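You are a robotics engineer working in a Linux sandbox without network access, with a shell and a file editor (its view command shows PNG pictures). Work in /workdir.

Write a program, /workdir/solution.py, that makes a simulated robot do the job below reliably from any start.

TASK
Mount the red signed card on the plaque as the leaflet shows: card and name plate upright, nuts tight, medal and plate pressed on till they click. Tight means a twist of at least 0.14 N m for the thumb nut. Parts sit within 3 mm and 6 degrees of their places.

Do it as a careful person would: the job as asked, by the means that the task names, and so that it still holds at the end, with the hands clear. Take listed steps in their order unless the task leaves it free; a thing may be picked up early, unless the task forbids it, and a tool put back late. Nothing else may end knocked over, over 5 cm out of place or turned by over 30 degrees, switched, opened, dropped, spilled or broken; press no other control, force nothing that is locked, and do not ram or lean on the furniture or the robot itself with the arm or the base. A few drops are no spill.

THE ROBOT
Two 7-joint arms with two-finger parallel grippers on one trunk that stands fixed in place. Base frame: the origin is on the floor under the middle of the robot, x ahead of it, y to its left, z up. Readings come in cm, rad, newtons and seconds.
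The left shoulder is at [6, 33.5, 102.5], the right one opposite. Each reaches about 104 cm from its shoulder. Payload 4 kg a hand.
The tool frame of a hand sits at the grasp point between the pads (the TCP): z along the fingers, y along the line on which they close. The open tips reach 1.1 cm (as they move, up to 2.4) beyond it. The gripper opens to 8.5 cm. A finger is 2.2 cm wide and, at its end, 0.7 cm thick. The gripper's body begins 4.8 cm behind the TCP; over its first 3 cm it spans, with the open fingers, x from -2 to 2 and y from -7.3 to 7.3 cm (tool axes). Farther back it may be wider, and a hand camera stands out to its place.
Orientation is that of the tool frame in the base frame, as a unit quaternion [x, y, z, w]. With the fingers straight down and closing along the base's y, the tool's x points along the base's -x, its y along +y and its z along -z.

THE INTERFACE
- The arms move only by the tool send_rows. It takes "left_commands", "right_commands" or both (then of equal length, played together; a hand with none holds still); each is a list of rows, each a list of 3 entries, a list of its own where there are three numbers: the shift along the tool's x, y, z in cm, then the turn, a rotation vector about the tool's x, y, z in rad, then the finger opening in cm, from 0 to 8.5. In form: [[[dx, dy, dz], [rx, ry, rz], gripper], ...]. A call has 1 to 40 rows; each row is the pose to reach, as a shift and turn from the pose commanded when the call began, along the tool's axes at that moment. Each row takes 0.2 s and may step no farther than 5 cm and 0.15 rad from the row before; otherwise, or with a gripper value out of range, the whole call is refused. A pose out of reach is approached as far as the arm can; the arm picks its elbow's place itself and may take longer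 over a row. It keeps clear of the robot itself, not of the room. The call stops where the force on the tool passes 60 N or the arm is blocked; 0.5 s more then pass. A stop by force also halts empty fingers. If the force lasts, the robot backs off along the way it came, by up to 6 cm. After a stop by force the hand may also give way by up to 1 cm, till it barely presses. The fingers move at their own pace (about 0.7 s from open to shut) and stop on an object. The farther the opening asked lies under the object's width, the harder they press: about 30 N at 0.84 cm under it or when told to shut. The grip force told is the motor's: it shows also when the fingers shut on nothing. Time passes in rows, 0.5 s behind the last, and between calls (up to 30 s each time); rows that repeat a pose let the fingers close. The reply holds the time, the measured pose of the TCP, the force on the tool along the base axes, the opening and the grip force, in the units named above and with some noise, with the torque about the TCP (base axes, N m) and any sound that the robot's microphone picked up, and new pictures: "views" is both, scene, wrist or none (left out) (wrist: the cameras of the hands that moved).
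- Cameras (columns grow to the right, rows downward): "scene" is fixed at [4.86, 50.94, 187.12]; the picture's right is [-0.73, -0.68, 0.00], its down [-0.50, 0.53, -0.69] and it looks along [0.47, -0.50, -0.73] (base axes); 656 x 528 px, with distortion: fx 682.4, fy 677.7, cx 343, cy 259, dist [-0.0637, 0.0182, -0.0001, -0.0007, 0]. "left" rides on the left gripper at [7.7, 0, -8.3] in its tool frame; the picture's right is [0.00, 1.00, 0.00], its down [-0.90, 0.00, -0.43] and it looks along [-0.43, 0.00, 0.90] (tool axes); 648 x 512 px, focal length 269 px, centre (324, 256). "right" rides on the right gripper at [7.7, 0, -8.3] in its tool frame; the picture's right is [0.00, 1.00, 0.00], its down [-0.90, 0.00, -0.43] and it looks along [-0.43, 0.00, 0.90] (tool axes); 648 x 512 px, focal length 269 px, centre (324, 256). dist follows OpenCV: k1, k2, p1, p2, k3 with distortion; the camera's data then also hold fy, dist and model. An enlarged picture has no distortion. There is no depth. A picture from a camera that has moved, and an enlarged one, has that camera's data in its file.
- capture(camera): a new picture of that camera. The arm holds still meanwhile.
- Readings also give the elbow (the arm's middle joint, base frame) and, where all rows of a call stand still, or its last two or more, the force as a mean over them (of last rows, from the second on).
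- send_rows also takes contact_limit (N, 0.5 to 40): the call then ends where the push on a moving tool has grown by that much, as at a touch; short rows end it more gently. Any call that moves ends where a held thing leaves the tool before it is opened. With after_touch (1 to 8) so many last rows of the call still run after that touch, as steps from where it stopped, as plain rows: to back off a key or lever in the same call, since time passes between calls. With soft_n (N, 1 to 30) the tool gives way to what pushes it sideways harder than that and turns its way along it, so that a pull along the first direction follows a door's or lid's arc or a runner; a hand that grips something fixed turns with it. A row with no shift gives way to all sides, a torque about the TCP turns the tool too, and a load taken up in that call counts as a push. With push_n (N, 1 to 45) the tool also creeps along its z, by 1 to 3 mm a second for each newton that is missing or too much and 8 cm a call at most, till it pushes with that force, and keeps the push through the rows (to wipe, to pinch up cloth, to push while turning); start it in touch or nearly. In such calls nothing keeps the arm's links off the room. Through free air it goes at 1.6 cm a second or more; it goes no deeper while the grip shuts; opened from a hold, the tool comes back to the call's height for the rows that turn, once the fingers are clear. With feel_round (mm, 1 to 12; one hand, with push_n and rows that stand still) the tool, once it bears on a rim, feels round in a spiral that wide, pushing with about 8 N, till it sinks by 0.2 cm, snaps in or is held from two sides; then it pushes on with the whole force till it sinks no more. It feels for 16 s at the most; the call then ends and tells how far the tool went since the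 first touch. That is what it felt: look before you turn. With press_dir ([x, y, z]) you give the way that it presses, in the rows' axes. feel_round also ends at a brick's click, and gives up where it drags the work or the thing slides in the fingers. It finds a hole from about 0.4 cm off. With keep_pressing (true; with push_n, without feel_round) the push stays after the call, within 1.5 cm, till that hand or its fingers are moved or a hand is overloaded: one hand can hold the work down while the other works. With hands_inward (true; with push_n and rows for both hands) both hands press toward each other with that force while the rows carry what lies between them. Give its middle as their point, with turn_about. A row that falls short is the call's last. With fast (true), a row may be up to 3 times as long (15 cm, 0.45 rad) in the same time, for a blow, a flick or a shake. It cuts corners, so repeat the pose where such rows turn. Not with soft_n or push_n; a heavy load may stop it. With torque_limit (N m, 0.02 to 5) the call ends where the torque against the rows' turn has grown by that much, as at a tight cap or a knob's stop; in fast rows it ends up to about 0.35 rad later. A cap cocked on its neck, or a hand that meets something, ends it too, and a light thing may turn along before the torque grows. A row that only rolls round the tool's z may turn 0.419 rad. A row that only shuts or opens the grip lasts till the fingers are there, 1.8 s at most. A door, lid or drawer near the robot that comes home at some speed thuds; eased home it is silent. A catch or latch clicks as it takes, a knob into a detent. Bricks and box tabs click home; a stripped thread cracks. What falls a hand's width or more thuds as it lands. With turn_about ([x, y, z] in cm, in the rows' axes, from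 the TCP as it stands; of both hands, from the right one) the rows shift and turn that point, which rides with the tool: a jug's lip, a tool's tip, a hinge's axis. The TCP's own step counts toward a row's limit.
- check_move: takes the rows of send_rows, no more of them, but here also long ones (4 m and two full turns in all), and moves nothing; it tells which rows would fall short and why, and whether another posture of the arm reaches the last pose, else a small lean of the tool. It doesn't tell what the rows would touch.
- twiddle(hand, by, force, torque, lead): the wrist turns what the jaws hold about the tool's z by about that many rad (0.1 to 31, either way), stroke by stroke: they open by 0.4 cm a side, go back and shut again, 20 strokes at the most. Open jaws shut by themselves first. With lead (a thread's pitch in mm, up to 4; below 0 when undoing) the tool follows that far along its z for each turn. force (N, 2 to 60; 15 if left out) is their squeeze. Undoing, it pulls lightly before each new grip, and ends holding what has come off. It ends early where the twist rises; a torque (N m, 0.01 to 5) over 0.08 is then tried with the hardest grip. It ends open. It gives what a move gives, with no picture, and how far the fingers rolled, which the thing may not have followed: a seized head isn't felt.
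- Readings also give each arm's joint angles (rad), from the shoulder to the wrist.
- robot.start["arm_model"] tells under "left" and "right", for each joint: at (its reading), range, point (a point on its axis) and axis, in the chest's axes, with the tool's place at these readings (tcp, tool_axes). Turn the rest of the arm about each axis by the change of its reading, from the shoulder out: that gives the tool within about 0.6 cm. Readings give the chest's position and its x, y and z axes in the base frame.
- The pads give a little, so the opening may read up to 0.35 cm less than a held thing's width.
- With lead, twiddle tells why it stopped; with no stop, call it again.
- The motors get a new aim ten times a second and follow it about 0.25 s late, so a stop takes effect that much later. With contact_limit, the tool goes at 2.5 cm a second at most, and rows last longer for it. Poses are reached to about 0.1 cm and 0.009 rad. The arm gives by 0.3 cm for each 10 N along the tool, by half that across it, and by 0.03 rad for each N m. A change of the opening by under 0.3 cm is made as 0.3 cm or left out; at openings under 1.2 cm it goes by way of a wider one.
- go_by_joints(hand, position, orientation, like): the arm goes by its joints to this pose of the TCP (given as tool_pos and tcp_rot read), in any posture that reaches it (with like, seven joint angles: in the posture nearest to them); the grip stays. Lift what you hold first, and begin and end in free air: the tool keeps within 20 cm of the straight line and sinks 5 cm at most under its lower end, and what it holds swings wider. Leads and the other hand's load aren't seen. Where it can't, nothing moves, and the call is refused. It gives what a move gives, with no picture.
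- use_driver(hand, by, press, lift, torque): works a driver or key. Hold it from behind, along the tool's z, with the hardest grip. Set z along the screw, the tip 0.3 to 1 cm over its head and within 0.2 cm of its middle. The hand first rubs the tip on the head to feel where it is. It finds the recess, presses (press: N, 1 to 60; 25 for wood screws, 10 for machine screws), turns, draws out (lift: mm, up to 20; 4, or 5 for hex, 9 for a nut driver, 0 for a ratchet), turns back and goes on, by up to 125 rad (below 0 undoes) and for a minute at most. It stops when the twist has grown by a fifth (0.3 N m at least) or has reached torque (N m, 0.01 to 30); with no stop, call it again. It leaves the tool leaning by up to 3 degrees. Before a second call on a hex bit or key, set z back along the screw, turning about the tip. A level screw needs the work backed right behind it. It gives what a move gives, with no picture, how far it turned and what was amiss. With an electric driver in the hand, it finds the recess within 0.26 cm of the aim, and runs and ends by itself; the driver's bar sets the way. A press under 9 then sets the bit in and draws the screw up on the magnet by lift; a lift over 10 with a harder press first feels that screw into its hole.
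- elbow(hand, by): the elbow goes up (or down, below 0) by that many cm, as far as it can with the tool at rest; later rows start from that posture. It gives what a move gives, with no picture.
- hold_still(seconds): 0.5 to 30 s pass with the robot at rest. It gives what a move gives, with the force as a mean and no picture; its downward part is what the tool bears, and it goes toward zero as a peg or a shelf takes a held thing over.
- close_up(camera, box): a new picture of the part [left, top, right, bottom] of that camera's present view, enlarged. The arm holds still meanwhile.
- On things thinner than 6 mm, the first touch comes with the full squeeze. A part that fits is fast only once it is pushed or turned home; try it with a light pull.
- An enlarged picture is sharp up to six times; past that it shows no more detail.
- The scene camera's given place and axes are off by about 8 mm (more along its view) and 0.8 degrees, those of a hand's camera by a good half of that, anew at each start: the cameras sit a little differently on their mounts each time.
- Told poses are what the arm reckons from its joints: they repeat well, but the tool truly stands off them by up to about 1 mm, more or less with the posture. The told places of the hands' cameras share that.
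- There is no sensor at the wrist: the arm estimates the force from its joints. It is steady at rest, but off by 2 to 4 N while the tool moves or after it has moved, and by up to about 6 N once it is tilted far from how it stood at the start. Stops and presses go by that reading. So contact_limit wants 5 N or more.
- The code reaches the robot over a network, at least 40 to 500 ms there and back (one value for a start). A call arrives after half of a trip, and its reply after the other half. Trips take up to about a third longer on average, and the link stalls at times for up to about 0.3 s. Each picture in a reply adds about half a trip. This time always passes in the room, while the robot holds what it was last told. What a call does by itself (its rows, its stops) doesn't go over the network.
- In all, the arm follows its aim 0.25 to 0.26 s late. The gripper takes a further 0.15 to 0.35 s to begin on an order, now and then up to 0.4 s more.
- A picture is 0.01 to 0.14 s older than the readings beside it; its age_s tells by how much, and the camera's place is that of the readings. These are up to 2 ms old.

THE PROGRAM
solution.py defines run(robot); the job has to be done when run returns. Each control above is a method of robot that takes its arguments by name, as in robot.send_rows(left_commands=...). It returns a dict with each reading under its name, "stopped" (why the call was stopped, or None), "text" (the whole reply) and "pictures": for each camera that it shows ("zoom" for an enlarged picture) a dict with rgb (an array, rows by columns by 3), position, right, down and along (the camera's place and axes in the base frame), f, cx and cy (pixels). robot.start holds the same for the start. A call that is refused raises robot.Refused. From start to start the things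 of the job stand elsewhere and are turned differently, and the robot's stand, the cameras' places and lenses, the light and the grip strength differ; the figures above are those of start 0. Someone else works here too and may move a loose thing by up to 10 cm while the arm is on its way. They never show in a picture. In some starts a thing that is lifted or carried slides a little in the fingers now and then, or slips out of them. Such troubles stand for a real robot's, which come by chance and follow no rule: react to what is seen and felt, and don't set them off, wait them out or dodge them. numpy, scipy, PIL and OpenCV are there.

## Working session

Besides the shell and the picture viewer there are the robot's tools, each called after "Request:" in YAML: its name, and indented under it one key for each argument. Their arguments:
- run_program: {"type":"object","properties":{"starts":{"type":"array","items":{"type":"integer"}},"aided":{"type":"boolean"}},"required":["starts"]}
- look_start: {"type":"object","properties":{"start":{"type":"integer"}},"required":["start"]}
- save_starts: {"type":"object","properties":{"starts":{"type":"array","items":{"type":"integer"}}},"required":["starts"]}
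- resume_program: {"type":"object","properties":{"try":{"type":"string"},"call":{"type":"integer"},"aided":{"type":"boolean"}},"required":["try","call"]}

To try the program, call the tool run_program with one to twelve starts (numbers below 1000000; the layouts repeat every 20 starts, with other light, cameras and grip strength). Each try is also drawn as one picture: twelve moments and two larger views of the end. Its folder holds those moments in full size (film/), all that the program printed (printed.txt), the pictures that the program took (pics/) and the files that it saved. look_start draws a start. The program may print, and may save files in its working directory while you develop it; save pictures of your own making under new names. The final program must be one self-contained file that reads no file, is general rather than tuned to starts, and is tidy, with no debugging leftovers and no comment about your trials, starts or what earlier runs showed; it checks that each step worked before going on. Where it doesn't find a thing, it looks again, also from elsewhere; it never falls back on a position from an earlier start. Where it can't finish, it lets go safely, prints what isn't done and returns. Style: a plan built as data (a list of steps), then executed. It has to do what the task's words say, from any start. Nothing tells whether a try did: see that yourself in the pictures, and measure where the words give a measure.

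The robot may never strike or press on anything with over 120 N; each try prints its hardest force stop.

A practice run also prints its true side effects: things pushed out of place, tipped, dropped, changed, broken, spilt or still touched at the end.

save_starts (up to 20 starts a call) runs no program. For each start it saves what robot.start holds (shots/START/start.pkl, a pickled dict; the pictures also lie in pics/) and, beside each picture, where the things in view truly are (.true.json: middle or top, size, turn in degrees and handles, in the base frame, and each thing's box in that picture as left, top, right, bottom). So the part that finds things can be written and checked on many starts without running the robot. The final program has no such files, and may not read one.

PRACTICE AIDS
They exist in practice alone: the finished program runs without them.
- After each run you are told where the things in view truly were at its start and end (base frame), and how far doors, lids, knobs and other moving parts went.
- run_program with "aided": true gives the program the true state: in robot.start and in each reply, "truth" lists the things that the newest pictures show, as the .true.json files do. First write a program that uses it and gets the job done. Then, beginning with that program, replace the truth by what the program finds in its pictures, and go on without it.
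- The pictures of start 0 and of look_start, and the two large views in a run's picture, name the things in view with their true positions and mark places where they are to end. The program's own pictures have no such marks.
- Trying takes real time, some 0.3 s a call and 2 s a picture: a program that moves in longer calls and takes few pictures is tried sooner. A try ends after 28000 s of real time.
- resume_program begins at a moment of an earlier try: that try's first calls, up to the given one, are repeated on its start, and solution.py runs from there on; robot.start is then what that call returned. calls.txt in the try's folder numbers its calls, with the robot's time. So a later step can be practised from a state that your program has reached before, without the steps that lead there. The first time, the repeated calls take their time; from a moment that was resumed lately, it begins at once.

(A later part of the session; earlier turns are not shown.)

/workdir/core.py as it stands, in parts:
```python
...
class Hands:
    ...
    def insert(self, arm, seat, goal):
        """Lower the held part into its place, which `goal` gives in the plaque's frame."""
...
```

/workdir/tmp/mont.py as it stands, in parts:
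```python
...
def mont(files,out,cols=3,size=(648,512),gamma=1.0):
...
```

View /workdir/runs/026_start196/film.png

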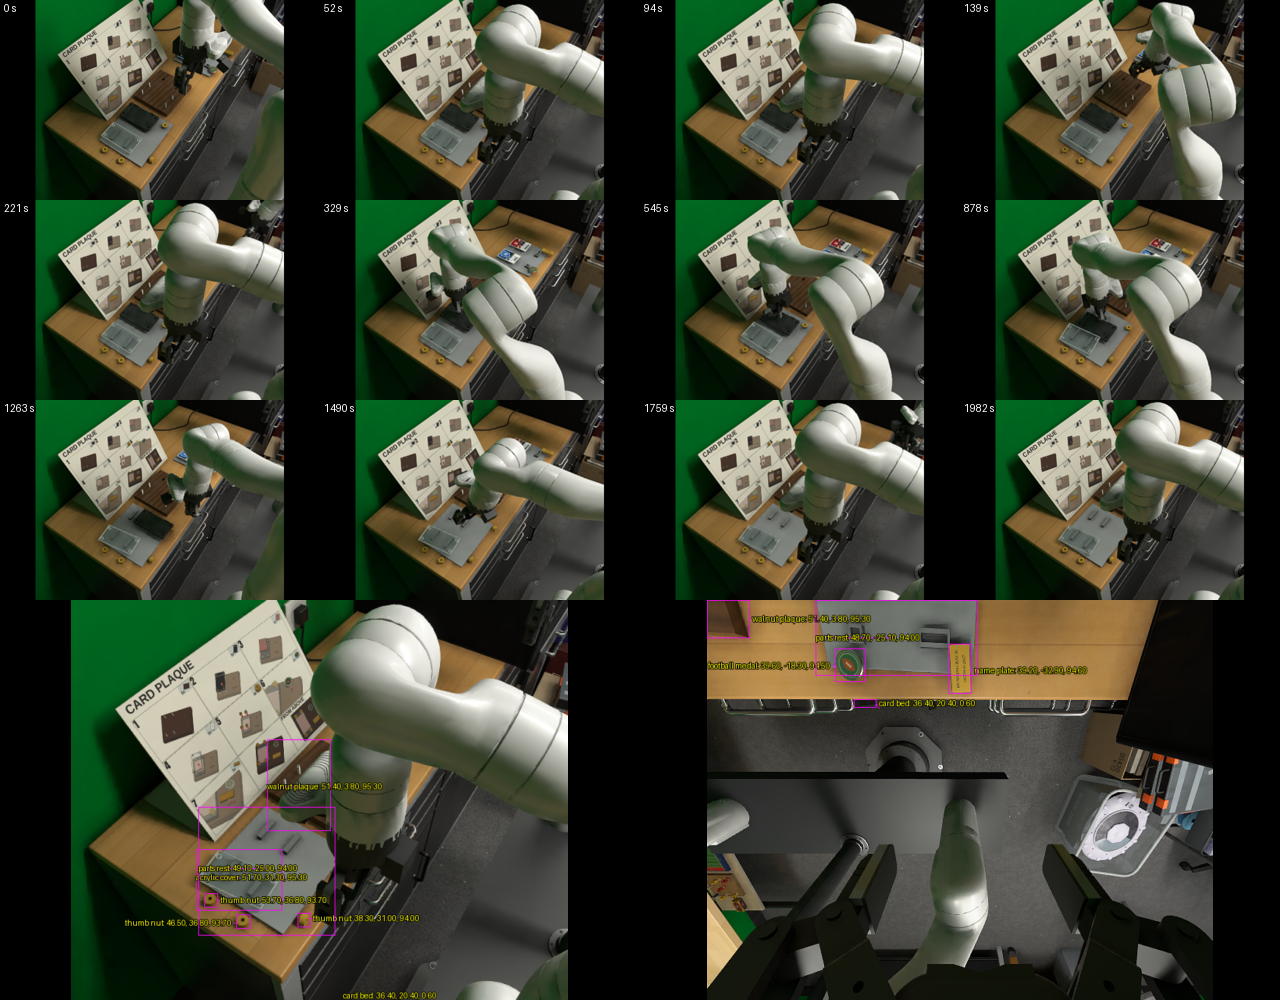

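View /workdir/runs/026_start194/film.png

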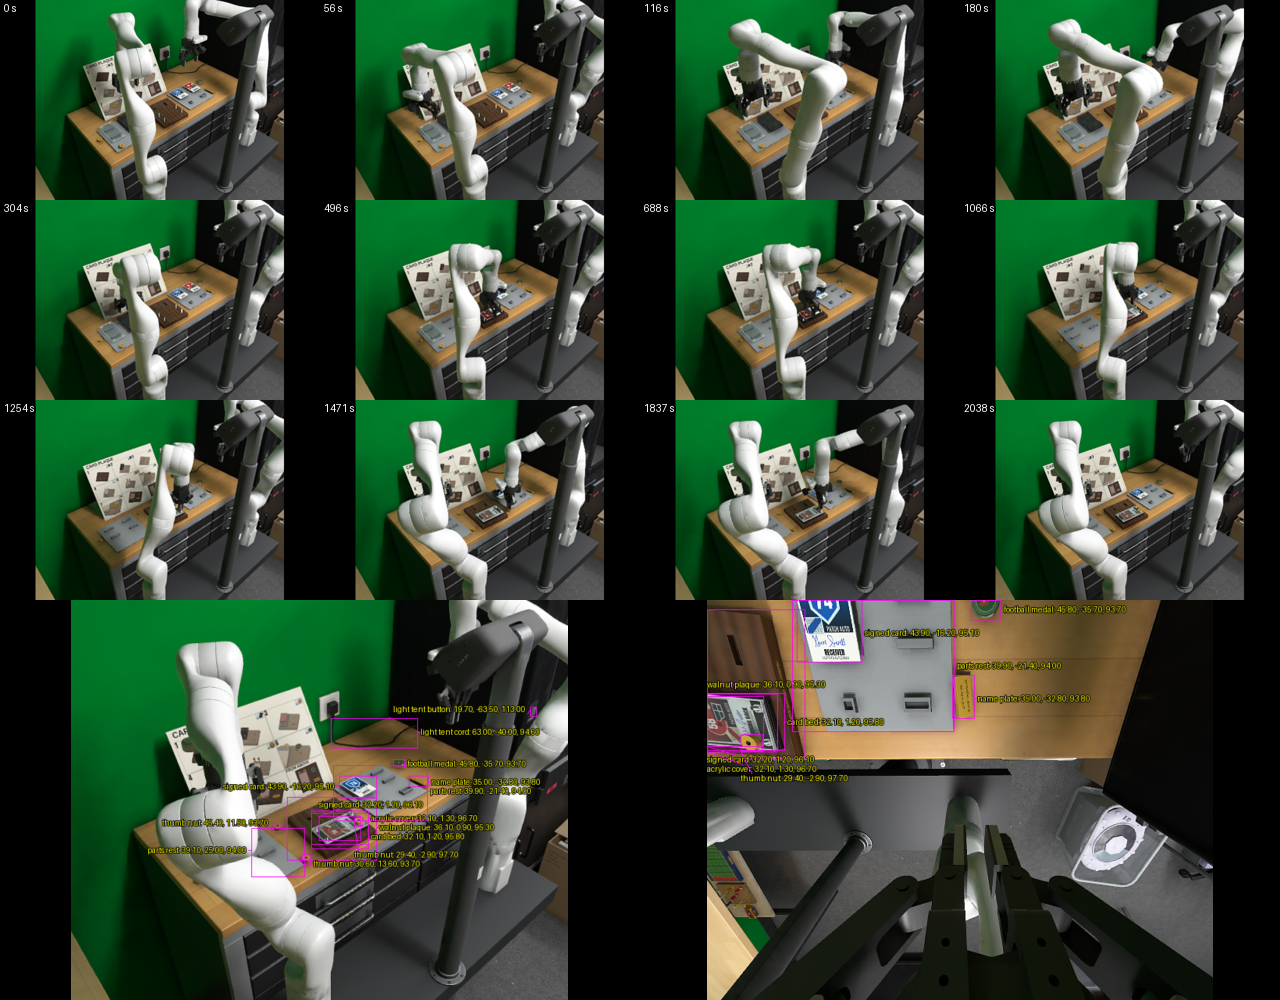

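```bash
cd /workdir; cat tmp/endviews.py; python tmp/endviews.py tmp/end026.png runs/026_start20[4-9] runs/026_start21[0146]; for d in runs/026_start2*; do echo == $d; cat $d/printed.txt; done
```

```text
"""endviews.py out.png run_dir... : the last enlarged view of each try"""
import sys,glob,cv2,numpy as np,re
tiles=[]
for d in sys.argv[2:]:
    fs=sorted(glob.glob(d+'/pics/*zoom*.png'),key=lambda f:int(re.findall(r'\d+',f.split('/')[-1])[0]))
    im=cv2.resize(cv2.imread(fs[-1]),(486,384),interpolation=cv2.INTER_AREA)
    cv2.putText(im,d.split('start')[-1],(6,26),0,.9,(0,255,255),2); tiles.append(im)
while len(tiles)%4: tiles.append(np.zeros_like(tiles[0]))
cv2.imwrite(sys.argv[1],np.vstack([np.hstack(tiles[i:i+4]) for i in range(0,len(tiles),4)]))
== runs/026_start204
lay the red card upright in the bed: the red card has slipped out of the fingers
screw thumb nut 2 down tight: the thumb nut does not sit home
screw thumb nut 2 down tight: the thumb nut does not sit home
The card is mounted.
== runs/026_start205
screw thumb nut 1 down tight: the thumb nut is not where it was
The card is mounted.
== runs/026_start206
The card is mounted.
== runs/026_start207
set the card bed on the studs: the card bed has slipped out of the fingers
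screw thumb nut 1 down tight: the thumb nut has slipped out of the fingers
screw thumb nut 2 down tight: the thumb nut is not where it was
screw thumb nut 3 down tight: the thumb nut has slipped out of the fingers
The card is mounted.
== runs/026_start208
set the cover on the studs: the cover has slipped out of the fingers
screw thumb nut 4 down tight: the thumb nut has slipped out of the fingers
press the name plate on, upright: the name plate has slipped out of the fingers
The card is mounted.
== runs/026_start209
The card is mounted.
== runs/026_start210
screw thumb nut 2 down tight: the thumb nut is not where it was
The card is mounted.
== runs/026_start211
The card is mounted.
== runs/026_start214
press the medal on: the plaque is not where it was
The card is mounted.
== runs/026_start216
screw thumb nut 2 down tight: the thumb nut sits askew in the fingers
press the name plate on, upright: the name plate is not where it was
The card is mounted.
```

View /workdir/tmp/end026.png

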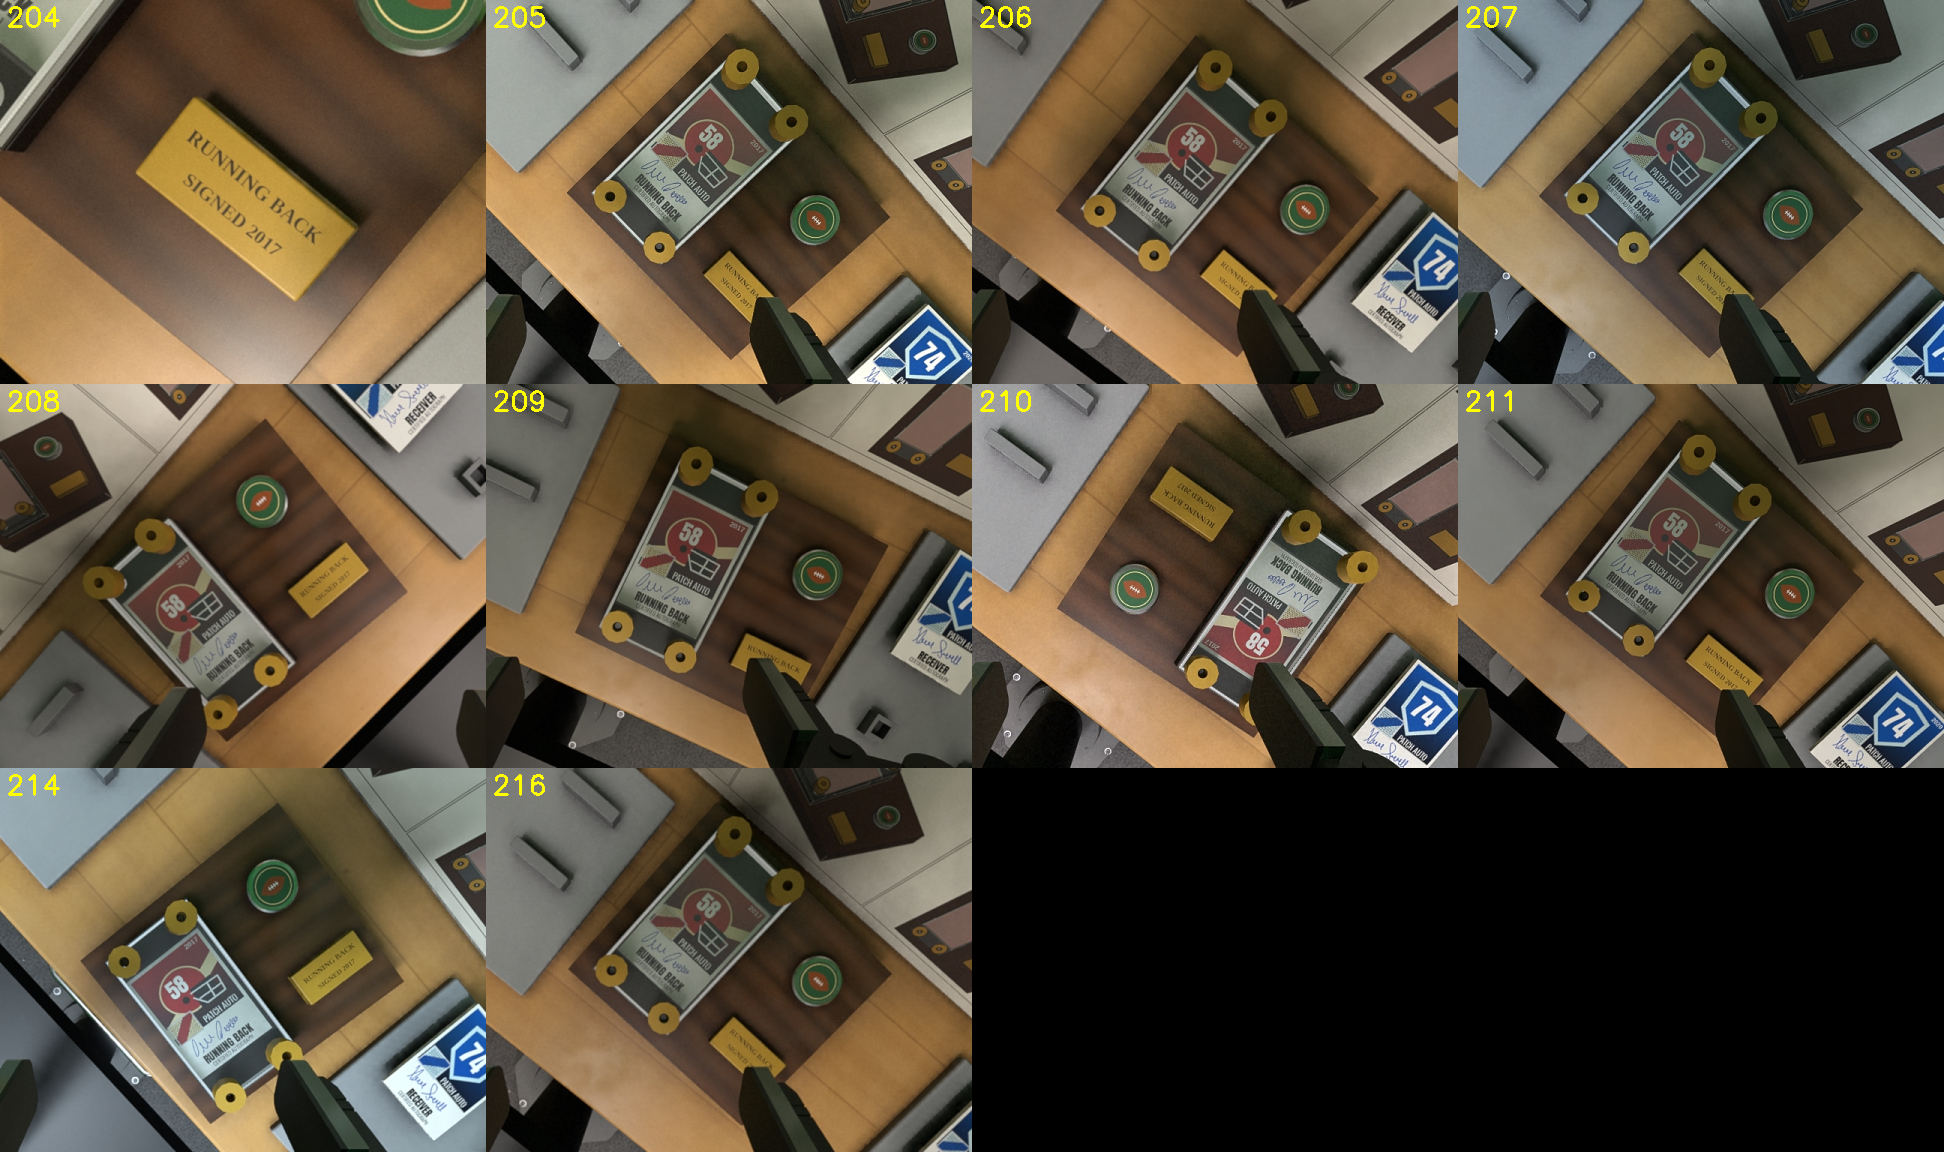

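```bash
cd /workdir; head -5 runs/026_start196/calls.txt | cut -c1-300; echo; grep -n -i -E "stop|refus|thud|heard|left the|slip" runs/026_start196/calls.txt | cut -c1-260 | head -60
```

```text
1 8.3 s go_by_joints
2 16.5 s go_by_joints
3 18.2 s send_rows
4 19.4 s hold_still
5 19.6 s close_up
```

```bash
cd /workdir; ls runs/026_start204/pics | sort -n | tail -12; echo; ls runs/026_start196/pics | grep png | sort -n | tr '\n' ' ' | cut -c1-3000; echo; awk '{printf "%s:%s:%s ", $1,$2,$4}' runs/026_start196/calls.txt | sed 's/send_rows/sr/g; s/hold_still/hs/g; s/close_up/cu/g; s/go_by_joints/GJ/g; s/check_move/cm/g; s/capture/cap/g' | cut -c1-9000; cat tmp/mont.py
```

```text
529_zoom.json
529_zoom.png
531_zoom.json
531_zoom.png
546_zoom.json
546_zoom.png
549_zoom.json
549_zoom.png
552_zoom.json
552_zoom.png
555_zoom.json
555_zoom.png

000_left.png 000_right.png 000_scene.png 007_zoom.png 011_zoom.png 016_zoom.png 020_zoom.png 026_zoom.png 030_zoom.png 033_zoom.png 037_zoom.png 041_zoom.png 046_zoom.png 052_zoom.png 056_zoom.png 059_zoom.png 063_zoom.png 066_zoom.png 070_zoom.png 075_zoom.png 079_zoom.png 083_zoom.png 086_zoom.png 091_zoom.png 094_zoom.png 098_zoom.png 101_zoom.png 105_zoom.png 108_zoom.png 112_zoom.png 115_zoom.png 119_zoom.png 122_zoom.png 127_zoom.png 130_zoom.png 134_zoom.png 137_zoom.png 140_zoom.png 144_zoom.png 147_zoom.png 150_zoom.png 154_zoom.png 157_zoom.png 160_zoom.png 164_zoom.png 172_zoom.png 177_zoom.png 181_zoom.png 185_zoom.png 199_zoom.png 202_zoom.png 205_zoom.png 208_zoom.png 219_zoom.png 222_zoom.png 226_zoom.png 229_zoom.png 237_zoom.png 240_zoom.png 243_zoom.png 246_zoom.png 254_zoom.png 257_zoom.png 260_zoom.png 263_zoom.png 271_zoom.png 274_zoom.png 277_zoom.png 280_zoom.png 290_zoom.png 293_zoom.png 296_zoom.png 299_zoom.png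 308_zoom.png 311_zoom.png 314_zoom.png 317_zoom.png 320_zoom.png 324_zoom.png 335_zoom.png 338_zoom.png 341_zoom.png 344_zoom.png 354_zoom.png 357_zoom.png 360_zoom.png 363_zoom.png 366_zoom.png 369_zoom.png 380_zoom.png 383_zoom.png 386_zoom.png 389_zoom.png 399_zoom.png 402_zoom.png 405_zoom.png 408_zoom.png 411_zoom.png 414_zoom.png 419_zoom.png 422_zoom.png 426_zoom.png 429_zoom.png 432_zoom.png 435_zoom.png 444_zoom.png 447_zoom.png 450_zoom.png 453_zoom.png 462_zoom.png 467_zoom.png 470_zoom.png 473_zoom.png 476_zoom.png 479_zoom.png 487_zoom.png 490_zoom.png 493_zoom.png 496_zoom.png 504_zoom.png 507_zoom.png 510_zoom.png 513_zoom.png 521_zoom.png 524_zoom.png 528_zoom.png 531_zoom.png 534_zoom.png 537_zoom.png 541_zoom.png 544_zoom.png 547_zoom.png 550_zoom.png 553_zoom.png 556_zoom.png 560_zoom.png 563_zoom.png 567_zoom.png 570_zoom.png 573_zoom.png 576_zoom.png 579_zoom.png 582_zoom.png 585_zoom.png 588_zoom.png 591_zoom.png 595_zoom.png 598_zoom.png 601_zoom.png 605_zoom.png 608_zoom.png 612_zoom.png 615_zoom.png 619_zoom.png 622_zoom.png 626_zoom.png 629_zoom.png 633_zoom.png 636_zoom.png 639_zoom.png 643_zoom.png 646_zoom.png 650_zoom.png 653_zoom.png 658_zoom.png 662_zoom.png 665_zoom.png 668_zoom.png 671_zoom.png 675_zoom.png 678_zoom.png 681_zoom.png 684_zoom.png 687_zoom.png 690_zoom.png 693_zoom.png 696_zoom.png 699_zoom.png 702_zoom.png 705_zoom.png 708_zoom.png 712_zoom.png 715_zoom.png 

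1:8.3:GJ 2:16.5:GJ 3:18.2:sr 4:19.4:hs 5:19.6:cu 6:22.3:sr 7:23.6:hs 8:23.8:cu 9:26.6:sr 10:28.4:sr 11:29.6:hs 12:29.8:cu 13:32.5:sr 14:33.7:hs 15:33.9:cu 16:52.5:sr 17:57.0:sr 18:58.2:hs 19:58.5:cu 20:63.1:sr 21:64.4:hs 22:64.6:cu 23:66.5:sr 24:67.7:hs 25:67.9:cu 26:69.8:sr 27:71.0:hs 28:71.2:cu 29:73.7:sr 30:74.9:hs 31:75.2:cu 32:80.0:sr 33:80.9:sr 34:82.2:hs 35:82.4:cu 36:93.8:sr 37:98.3:sr 38:99.5:hs 39:99.8:cu 40:104.5:sr 41:105.7:hs 42:105.9:cu 43:107.8:sr 44:109.0:hs 45:109.2:cu 46:111.1:sr 47:112.3:hs 48:112.5:cu 49:115.0:sr 50:116.2:hs 51:116.5:cu 52:120.9:sr 53:122.2:hs 54:122.4:cu 55:132.2:sr 56:134.7:sr 57:135.9:hs 58:136.2:cu 59:138.1:sr 60:139.3:hs 61:139.5:cu 62:148.6:sr 63:149.8:hs 64:150.0:cu 65:152.7:sr 66:153.9:hs 67:154.1:cu 68:157.0:sr 69:158.8:sr 70:160.0:hs 71:160.2:cu 72:162.9:sr 73:164.1:hs 74:164.3:cu 75:174.6:sr 76:175.8:hs 77:176.0:cu 78:177.9:sr 79:179.1:hs 80:179.4:cu 81:185.2:sr 82:186.4:hs 83:186.7:cu 84:189.0:sr 85:190.3:hs 86:190.5:cu 87:196.4:sr 88:197.6:hs 89:197.8:cu 90:199.5:sr 91:200.7:hs 92:200.9:cu 93:221.0:sr 94:222.2:hs 95:222.4:cu 96:224.7:sr 97:226.0:hs 98:226.2:cu 99:235.8:sr 100:237.9:sr 101:239.2:hs 102:239.4:cu 103:241.3:sr 104:242.5:hs 105:242.7:cu 106:250.4:sr 107:251.6:hs 108:251.9:cu 109:253.7:sr 110:255.0:hs 111:255.2:cu 112:261.4:sr 113:262.6:hs 114:262.8:cu 115:264.9:sr 116:266.1:hs 117:266.3:cu 118:271.3:sr 119:272.5:hs 120:272.7:cu 121:274.6:sr 122:275.8:hs 123:276.0:cu 124:280.4:sr 125:281.6:hs 126:281.9:cu 127:283.9:sr 128:285.2:hs 129:285.4:cu 130:290.9:sr 131:292.1:hs 132:292.3:cu 133:294.6:sr 134:295.9:hs 135:296.1:cu 136:329.1:sr 137:333.7:sr 138:335.4:sr 139:336.5:sr 140:339.9:sr 141:341.1:hs 142:341.3:cu 143:343.6:sr 144:345.8:sr 145:347.0:hs 146:347.2:cu 147:352.8:sr 148:355.2:sr 149:356.4:hs 150:356.7:cu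 151:359.2:sr 152:361.6:sr 153:362.8:hs 154:363.1:cu 155:395.5:sr 156:399.8:sr 157:402.8:elbow 158:407.3:sr 159:409.0:sr 160:410.1:sr 161:414.3:sr 162:422.0:GJ 163:424.1:sr 164:425.4:hs 165:425.6:cu 166:427.5:sr 167:428.7:hs 168:428.9:cu 169:435.6:sr 170:436.9:hs 171:437.1:cu 172:439.0:sr 173:440.2:hs 174:440.4:cu 175:475.2:sr 176:480.0:sr 177:481.7:sr 178:486.3:sr 179:487.6:sr 180:488.7:sr 181:493.6:sr 182:495.3:sr 183:496.6:hs 184:496.8:cu 185:498.7:sr 186:499.9:hs 187:500.1:cu 188:506.6:sr 189:507.8:hs 190:508.0:cu 191:509.9:sr 192:511.1:hs 193:511.4:cu 194:545.0:sr 195:549.5:sr 196:551.3:sr 197:552.4:sr 198:554.4:sr 199:555.6:hs 200:555.8:cu 201:557.7:sr 202:558.9:hs 203:559.1:cu 204:565.8:sr 205:567.0:hs 206:567.2:cu 207:569.1:sr 208:570.3:hs 209:570.5:cu 210:604.2:sr 211:608.7:sr 212:611.0:sr 213:612.2:sr 214:614.3:sr 215:615.5:hs 216:615.8:cu 217:617.6:sr 218:618.9:hs 219:619.1:cu 220:625.2:sr 221:626.4:hs 222:626.7:cu 223:628.5:sr 224:629.8:hs 225:630.0:cu 226:663.4:sr 227:668.0:sr 228:669.7:sr 229:670.8:sr 230:673.1:sr 231:674.4:hs 232:674.6:cu 233:676.5:sr 234:677.7:hs 235:677.9:cu 236:683.3:sr 237:684.5:hs 238:684.7:cu 239:686.6:sr 240:687.8:hs 241:688.1:cu 242:722.9:sr 243:726.6:sr 244:731.2:sr 245:733.5:sr 246:734.6:sr 247:739.4:sr 248:741.3:sr 249:742.6:hs 250:742.8:cu 251:744.9:sr 252:746.1:hs 253:746.3:cu 254:752.6:sr 255:753.8:hs 256:754.0:cu 257:755.9:sr 258:757.1:hs 259:757.3:cu 260:791.0:sr 261:795.7:sr 262:797.0:sr 263:801.8:sr 264:802.9:sr 265:804.9:sr 266:806.1:hs 267:806.3:cu 268:808.2:sr 269:809.4:hs 270:809.6:cu 271:820.3:sr 272:821.5:hs 273:821.7:cu 274:823.6:sr 275:824.8:hs 276:825.0:cu 277:829.6:sr 278:830.8:hs 279:831.0:cu 280:832.9:sr 281:834.1:hs 282:834.3:cu 283:869.1:sr 284:871.9:sr 285:876.6:sr 286:878.5:sr 287:879.8:sr 288:880.9:sr 289:885.7:sr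 290:888.1:sr 291:889.3:hs 292:889.5:cu 293:891.6:sr 294:892.8:hs 295:893.0:cu 296:897.6:sr 297:898.9:hs 298:899.1:cu 299:901.0:sr 300:902.2:hs 301:902.4:cu 302:937.2:sr 303:938.2:sr 304:942.9:sr 305:944.9:sr 306:947.2:sr 307:948.4:sr 308:952.9:sr 309:954.1:hs 310:954.4:cu 311:956.4:sr 312:957.7:hs 313:957.9:cu 314:962.2:sr 315:963.4:hs 316:963.7:cu 317:965.7:sr 318:967.0:hs 319:967.2:cu 320:972.8:sr 321:974.0:hs 322:974.2:cu 323:976.1:sr 324:977.3:hs 325:977.6:cu 326:1012.4:sr 327:1014.6:sr 328:1019.4:sr 329:1021.3:sr 330:1023.6:sr 331:1024.8:sr 332:1029.5:sr 333:1031.6:sr 334:1032.9:hs 335:1033.1:cu 336:1035.1:sr 337:1036.4:hs 338:1036.6:cu 339:1041.4:sr 340:1042.7:hs 341:1042.9:cu 342:1044.8:sr 343:1046.0:hs 344:1046.2:cu 345:1081.0:sr 346:1084.4:sr 347:1089.1:sr 348:1090.2:sr 349:1095.0:sr 350:1096.1:sr 351:1100.4:sr 352:1101.7:hs 353:1101.9:cu 354:1103.8:sr 355:1105.0:hs 356:1105.2:cu 357:1115.3:sr 358:1116.5:hs 359:1116.7:cu 360:1118.6:sr 361:1119.8:hs 362:1120.0:cu 363:1130.5:sr 364:1131.8:hs 365:1132.0:cu 366:1134.7:sr 367:1135.9:hs 368:1136.1:cu 369:1139.0:sr 370:1140.7:sr 371:1142.0:hs 372:1142.2:cu 373:1144.8:sr 374:1146.1:hs 375:1146.3:cu 376:1149.6:sr 377:1151.7:sr 378:1152.9:hs 379:1153.1:cu 380:1155.2:sr 381:1156.4:hs 382:1156.6:cu 383:1162.7:sr 384:1163.9:hs 385:1164.1:cu 386:1166.0:sr 387:1167.2:hs 388:1167.4:cu 389:1199.8:sr 390:1202.2:sr 391:1207.0:sr 392:1209.3:sr 393:1210.4:sr 394:1212.8:sr 395:1214.0:hs 396:1214.2:cu 397:1216.3:sr 398:1217.5:hs 399:1217.7:cu 400:1223.8:sr 401:1225.0:hs 402:1225.2:cu 403:1227.1:sr 404:1228.3:hs 405:1228.5:cu 406:1263.4:sr 407:1266.7:sr 408:1271.4:sr 409:1272.8:sr 410:1274.0:sr 411:1278.7:sr 412:1279.9:hs 413:1280.2:cu 414:1282.2:sr 415:1289.1:GJ 416:1291.2:sr 417:1292.4:hs 418:1292.7:cu 419:1296.7:sr 420:1297.9:hs 421:1298.1:cu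 422:1300.2:sr 423:1301.4:hs 424:1301.7:cu 425:1305.5:sr 426:1306.8:hs 427:1307.0:cu 428:1308.8:sr 429:1310.1:hs 430:1310.3:cu 431:1343.7:sr 432:1348.3:sr 433:1351.0:sr 434:1352.1:sr 435:1354.5:sr 436:1355.7:hs 437:1355.9:cu 438:1358.0:sr 439:1359.2:hs 440:1359.4:cu 441:1364.9:sr 442:1366.1:hs 443:1366.3:cu 444:1368.2:sr 445:1369.4:hs 446:1369.6:cu 447:1404.0:sr 448:1408.6:sr 449:1409.9:sr 450:1411.0:sr 451:1413.4:sr 452:1414.6:hs 453:1414.8:cu 454:1416.9:sr 455:1418.1:hs 456:1418.3:cu 457:1423.8:sr 458:1425.0:hs 459:1425.3:cu 460:1427.2:sr 461:1428.4:hs 462:1428.6:cu 463:1462.6:sr 464:1467.4:sr 465:1468.5:sr 466:1470.2:sr 467:1471.3:sr 468:1473.9:sr 469:1475.1:hs 470:1475.3:cu 471:1477.6:sr 472:1478.8:hs 473:1479.1:cu 474:1490.5:sr 475:1491.7:hs 476:1491.9:cu 477:1494.0:sr 478:1495.2:hs 479:1495.4:cu 480:1505.8:sr 481:1507.1:hs 482:1507.3:cu 483:1510.0:sr 484:1511.2:hs 485:1511.5:cu 486:1514.3:sr 487:1516.0:sr 488:1517.3:hs 489:1517.5:cu 490:1520.2:sr 491:1521.4:hs 492:1521.6:cu 493:1526.1:sr 494:1527.4:hs 495:1527.6:cu 496:1529.5:sr 497:1530.7:hs 498:1530.9:cu 499:1542.4:sr 500:1543.6:hs 501:1543.8:cu 502:1546.1:sr 503:1547.3:hs 504:1547.5:cu 505:1560.2:sr 506:1563.1:sr 507:1564.3:hs 508:1564.5:cu 509:1567.2:sr 510:1568.5:hs 511:1568.7:cu 512:1577.6:sr 513:1578.8:hs 514:1579.1:cu 515:1581.9:sr 516:1583.2:hs 517:1583.4:cu 518:1595.8:sr 519:1597.0:hs 520:1597.2:cu 521:1599.1:sr 522:1600.3:hs 523:1600.5:cu 524:1610.2:sr 525:1611.5:hs 526:1611.7:cu 527:1615.3:sr 528:1616.6:hs 529:1616.8:cu 530:1626.3:sr 531:1627.5:hs 532:1627.8:cu 533:1630.0:sr 534:1631.3:hs 535:1631.5:cu 536:1633.5:sr 537:1634.8:hs 538:1635.0:cu 539:1637.8:sr 540:1639.6:sr 541:1640.8:hs 542:1641.0:cu 543:1643.3:sr 544:1644.5:hs 545:1644.8:cu 546:1646.6:sr 547:1647.9:hs 548:1648.1:cu 549:1651.7:sr 550:1653.9:sr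 551:1655.1:hs 552:1655.3:cu 553:1657.4:sr 554:1658.6:hs 555:1658.8:cu 556:1669.6:sr 557:1670.8:hs 558:1671.0:cu 559:1672.9:sr 560:1674.1:hs 561:1674.3:cu 562:1687.4:sr 563:1691.0:sr 564:1692.2:hs 565:1692.4:cu 566:1694.1:sr 567:1695.3:hs 568:1695.5:cu 569:1713.5:sr 570:1717.2:sr 571:1718.5:hs 572:1718.7:cu 573:1720.8:sr 574:1722.0:hs 575:1722.2:cu 576:1736.1:sr 577:1738.2:sr 578:1739.5:hs 579:1739.7:cu 580:1742.4:sr 581:1743.6:hs 582:1743.8:cu 583:1755.0:sr 584:1756.2:hs 585:1756.4:cu 586:1759.5:sr 587:1760.7:hs 588:1760.9:cu 589:1774.8:sr 590:1776.0:hs 591:1776.2:cu 592:1780.5:sr 593:1783.8:elbow 594:1785.0:hs 595:1785.2:cu 596:1800.6:sr 597:1801.8:hs 598:1802.1:cu 599:1806.9:sr 600:1808.1:sr 601:1809.3:elbow 602:1810.5:hs 603:1810.8:cu 604:1823.3:sr 605:1825.3:sr 606:1826.5:hs 607:1826.7:cu 608:1828.8:sr 609:1830.0:hs 610:1830.3:cu 611:1841.8:sr 612:1843.0:hs 613:1843.2:cu 614:1845.1:sr 615:1846.3:hs 616:1846.5:cu 617:1858.3:sr 618:1859.5:hs 619:1859.8:cu 620:1862.0:sr 621:1863.2:hs 622:1863.5:cu 623:1875.2:sr 624:1876.4:hs 625:1876.6:cu 626:1879.1:sr 627:1880.3:hs 628:1880.6:cu 629:1892.5:sr 630:1893.7:hs 631:1893.9:cu 632:1896.4:sr 633:1897.6:hs 634:1897.8:cu 635:1911.5:sr 636:1912.7:hs 637:1912.9:cu 638:1915.2:sr 639:1916.4:hs 640:1916.6:cu 641:1929.6:sr 642:1930.8:hs 643:1931.1:cu 644:1933.5:sr 645:1934.8:hs 646:1935.0:cu 647:1947.3:sr 648:1948.6:hs 649:1948.8:cu 650:1950.9:sr 651:1952.1:hs 652:1952.3:cu 653:1964.2:sr 654:1965.4:hs 655:1965.7:cu 656:1967.8:sr 657:1969.0:hs 658:1969.2:cu 659:1982.4:sr 
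import sys,cv2,numpy as np
def mont(files,out,cols=3,size=(648,512),gamma=1.0):
    L=[]
    for f in files:
        im=cv2.imread(f) if isinstance(f,str) else f
        im=cv2.resize(im,size,interpolation=cv2.INTER_AREA)
        if gamma!=1: im=(255*(im/255.)**gamma).astype(np.uint8)
        if isinstance(f,str): cv2.putText(im,f.split('/')[-1][:-4],(5,18),0,0.6,(0,255,255),1)
        L.append(im)
    while len(L)%cols: L.append(L[0]*0)
    cv2.imwrite(out,np.vstack([np.hstack(L[i:i+cols]) for i in range(0,len(L),cols)]))
if __name__=='__main__': mont(sys.argv[3:],sys.argv[1],int(sys.argv[2]))
```

```bash
cd /workdir; P=runs/026_start196/pics; python - <<'E'
import sys; sys.path.insert(0,'tmp')
from mont import mont
P='runs/026_start196/pics/'
ns=[157,160,164,172,181,199,205,219,237,254,271,290,308,335,354,380,399,411,432,444,462,470,479,487,504,521,524,528]
mont([P+'%03d_zoom.png'%n for n in ns],'tmp/m196.png',cols=7,size=(284,224))
mont(['runs/026_start204/pics/%d_zoom.png'%n for n in (546,549,552,555)],'tmp/m204.png',cols=4,size=(400,316))
E
```

```text
(no output)
```

View /workdir/tmp/m196.png

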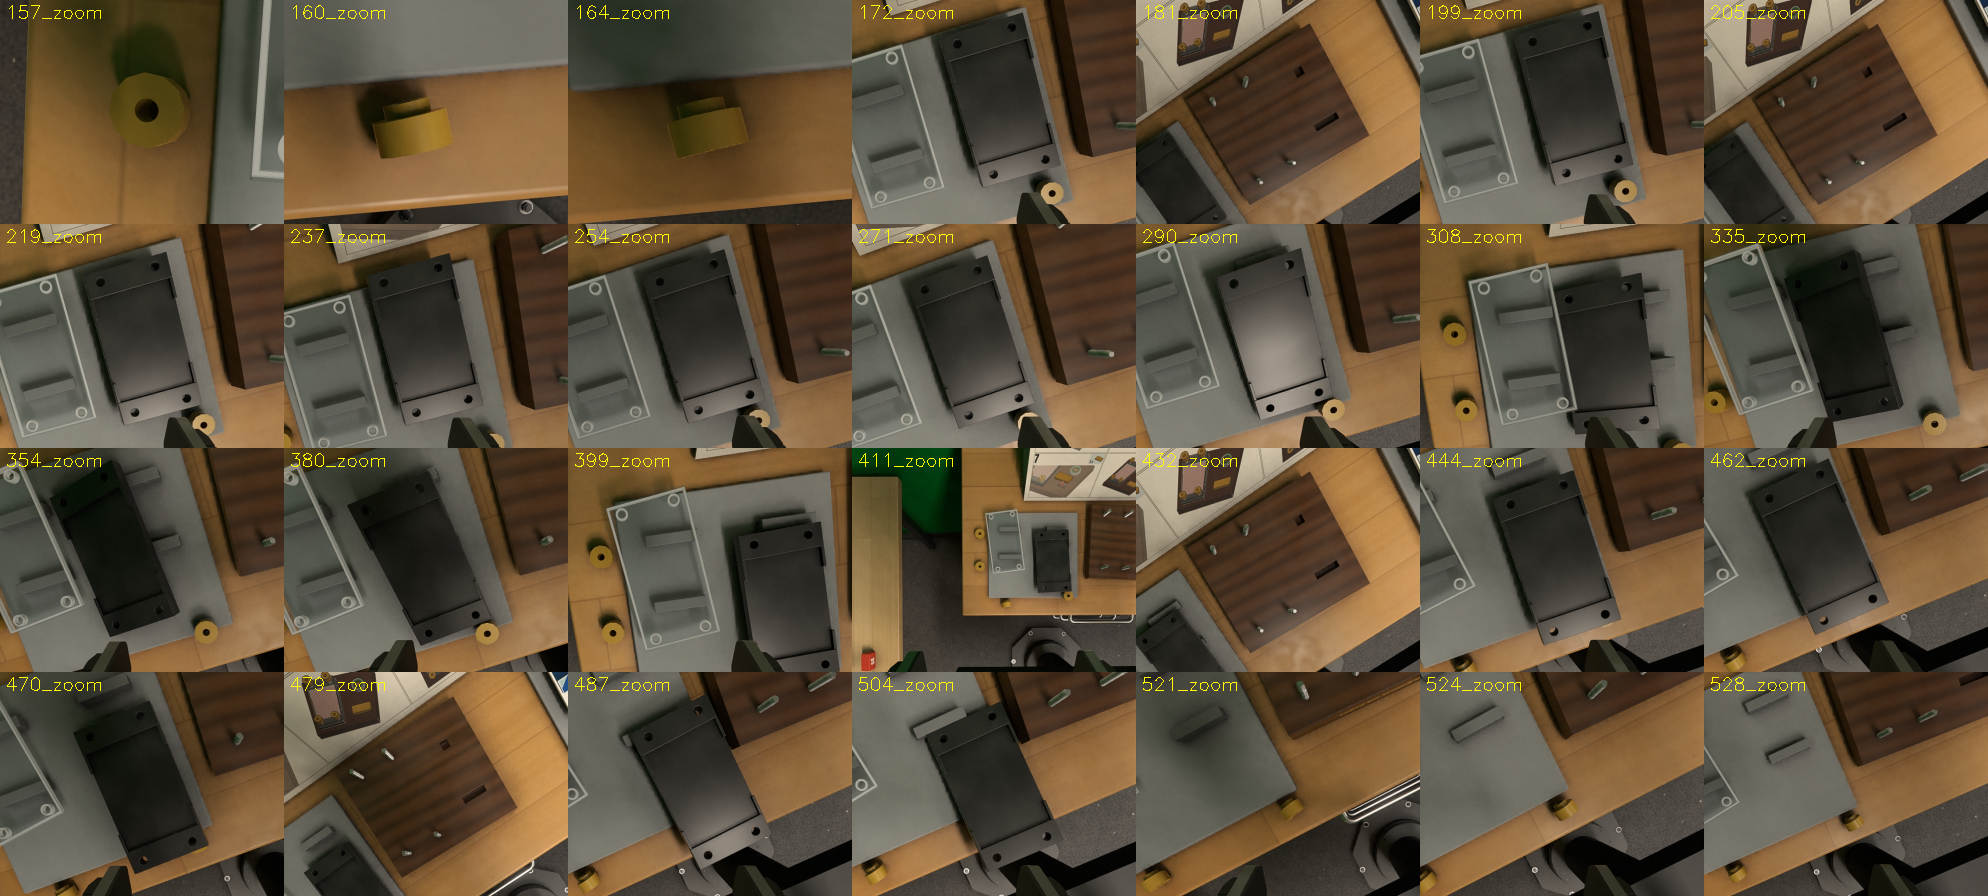

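View /workdir/tmp/m204.png

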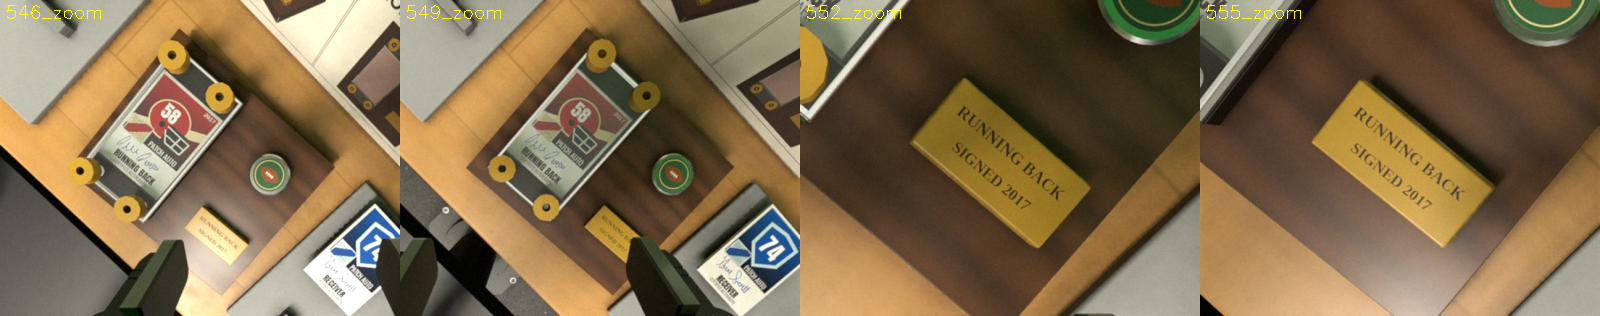

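```bash
cd /workdir; ls src; grep -n "could not be brought" solution.py; grep -n "^def \|^class \|    def " solution.py | sed -n '90,220p'
```

```text
10_base.py
20_arm.py
30_shapes.py
35_kinds.py
40_fit.py
50_find.py
60_bench.py
70_eyes.py
80_grasps.py
90_hands.py
95_job.py
1926:        raise Setback(f"the {seat.kind.name} could not be brought to its place")
960:    def middle(self):
963:    def outline(self, margin):
967:class Bench:
970:    def __init__(self):
974:    def all(self, kind):
978:    def plaque(self):
981:    def parts(self, skip=None):
985:    def move_plaque(self, pose):
991:    def keep_off_walls(self, shoulder):
996:    def gaps(self, points, skip=()):
1009:    def surface(self, points, skip=()):
1019:    def resting(self, thing, pose):
1029:    def bears(self, thing, pose):
1035:    def spread(self):
1040:    def astray(self, point):
1045:    def is_around(self, point):
1051:    def room(self, tool, opening, skip=(), load=None):
1057:    def route(self, arm, goal, opening):
1064:        def raised(pose, height, back=0.0, left=0.0):
1068:        def end_first(stops):
1079:        def inland(stops):
1102:    def vantage(self, arm, target, height, aside):
1115:class Motion:
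1118:    def __init__(self, robot, bench):
1123:    def clock(self):
1126:    def nearest(self, point):
1130:    def waiting_place(arm):
1133:    def get_ready(self):
1147:    def park(self, arm):
1160:    def go(self, arm, goal, opening=MAX_OPENING):
1169:    def travel(self, arm, goal, opening):
1194:class Eyes:
1197:    def __init__(self, bench, motion):
1201:    def look_over(self, stations):
1210:    def overviews(self):
1219:    def is_free(self, point, view, sought):
1231:    def sightings(self, sought, count):
1245:    def find_table(self):
1259:    def find_fixture(self, kind):
1272:    def calibrate(self, arm):
1292:    def close_views(self, arm, kind, point):
1302:    def inspect(self, thing, point, arm=None):
1321:    def looks_everywhere(self, thing):
1327:    def looks_from_last_place(self, thing, arm):
1336:    def believe(thing, looks):
1348:    def search(self, kind):
1353:    def locate(self, thing, arm=None):
1357:    def locate_plaque(self, arm):
1371:    def confirm(self, arm, thing, play=FREE, hidden_by=()):
1381:    def check_hold(self, arm):
1411:class Transfer:
1424:def holds(kind):
1439:def cheapest_first(options, *surcharges):
1451:def cheapest(options, *surcharges):
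1455:def lean(tool):
1460:def stretch(way, pose):
1475:class Planner:
1478:    def __init__(self, bench, arms):
1481:    def forget_failures(self):
1485:    def tightness(self, thing, way, pose, give=GIVE):
1487:        def room(back, slack):
1497:    def opening_round(self, thing, tool, width):
1503:    def ways(self, thing, pose, slant=np.pi, offset=np.inf):
1514:    def best_pick(self, thing, pose, ways):
1517:    def onto_seat(self, thing, pose, seat):
1528:    def spots(self, thing, rails):
1538:    def releases(kind, way, sideways):
1549:    def lay_downs(self, thing, ways, sideways=False):
1566:        def key(pose):
1569:        def crowded(move):
1583:    def picks(self, thing, pose):
1591:    def by_way_of_a_rest(self, thing, pose, seat, sideways):
1598:    def pressing(self, thing, goal, top):
1610:    def by_dragging(self, thing):
1615:        def gap(pose):
1618:        def way_to(lying):
1641:    def next_transfer(self, thing, seat):
1664:class Seat:
1676:class Hands:
1679:    def __init__(self, bench, motion, eyes, planner):
1682:    def disturb(self, thing):
1686:    def reach_round(self, thing, way):
1700:    def pick(self, thing, way):
1713:    def let_go(self, arm):
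1720:    def draw_back(self, arm):
1723:    def set_down(self, arm, sink):
1728:    def lay_down(self, arm, goal):
1734:    def put_aside(self, arm):
1749:    def free_hands(self):
1759:    def drag(self, thing, way):
1771:    def insert(self, arm, seat, goal):
1775:        def tool_at(rise):
1778:        def has_entered(share):
1805:    def screw_down(self, arm, thing):
1820:    def press_home(self, thing):
1837:class Job:
1840:    def __init__(self, robot):
1847:    def get_ready(self):
1850:    def calibrate(self):
1856:    def survey(self):
1869:    def place_of(self, seat):
1876:    def misfit(self, thing, seat):
1884:    def is_begun(self, thing, seat):
1890:    def part_for(self, seat):
1892:        def effort(thing):
1900:    def bring(self, seat):
1928:    def accept(self, thing, seat, arm=None, proud=None):
1948:    def lay_on(self, seat):
1954:    def screw_on(self, seat):
1963:    def press_on(self, seat):
1965:        def clicks():
1975:    def clear_hands(self):
1981:class Step:
2005:def carry_out(job, step):
2027:def run(robot):
```

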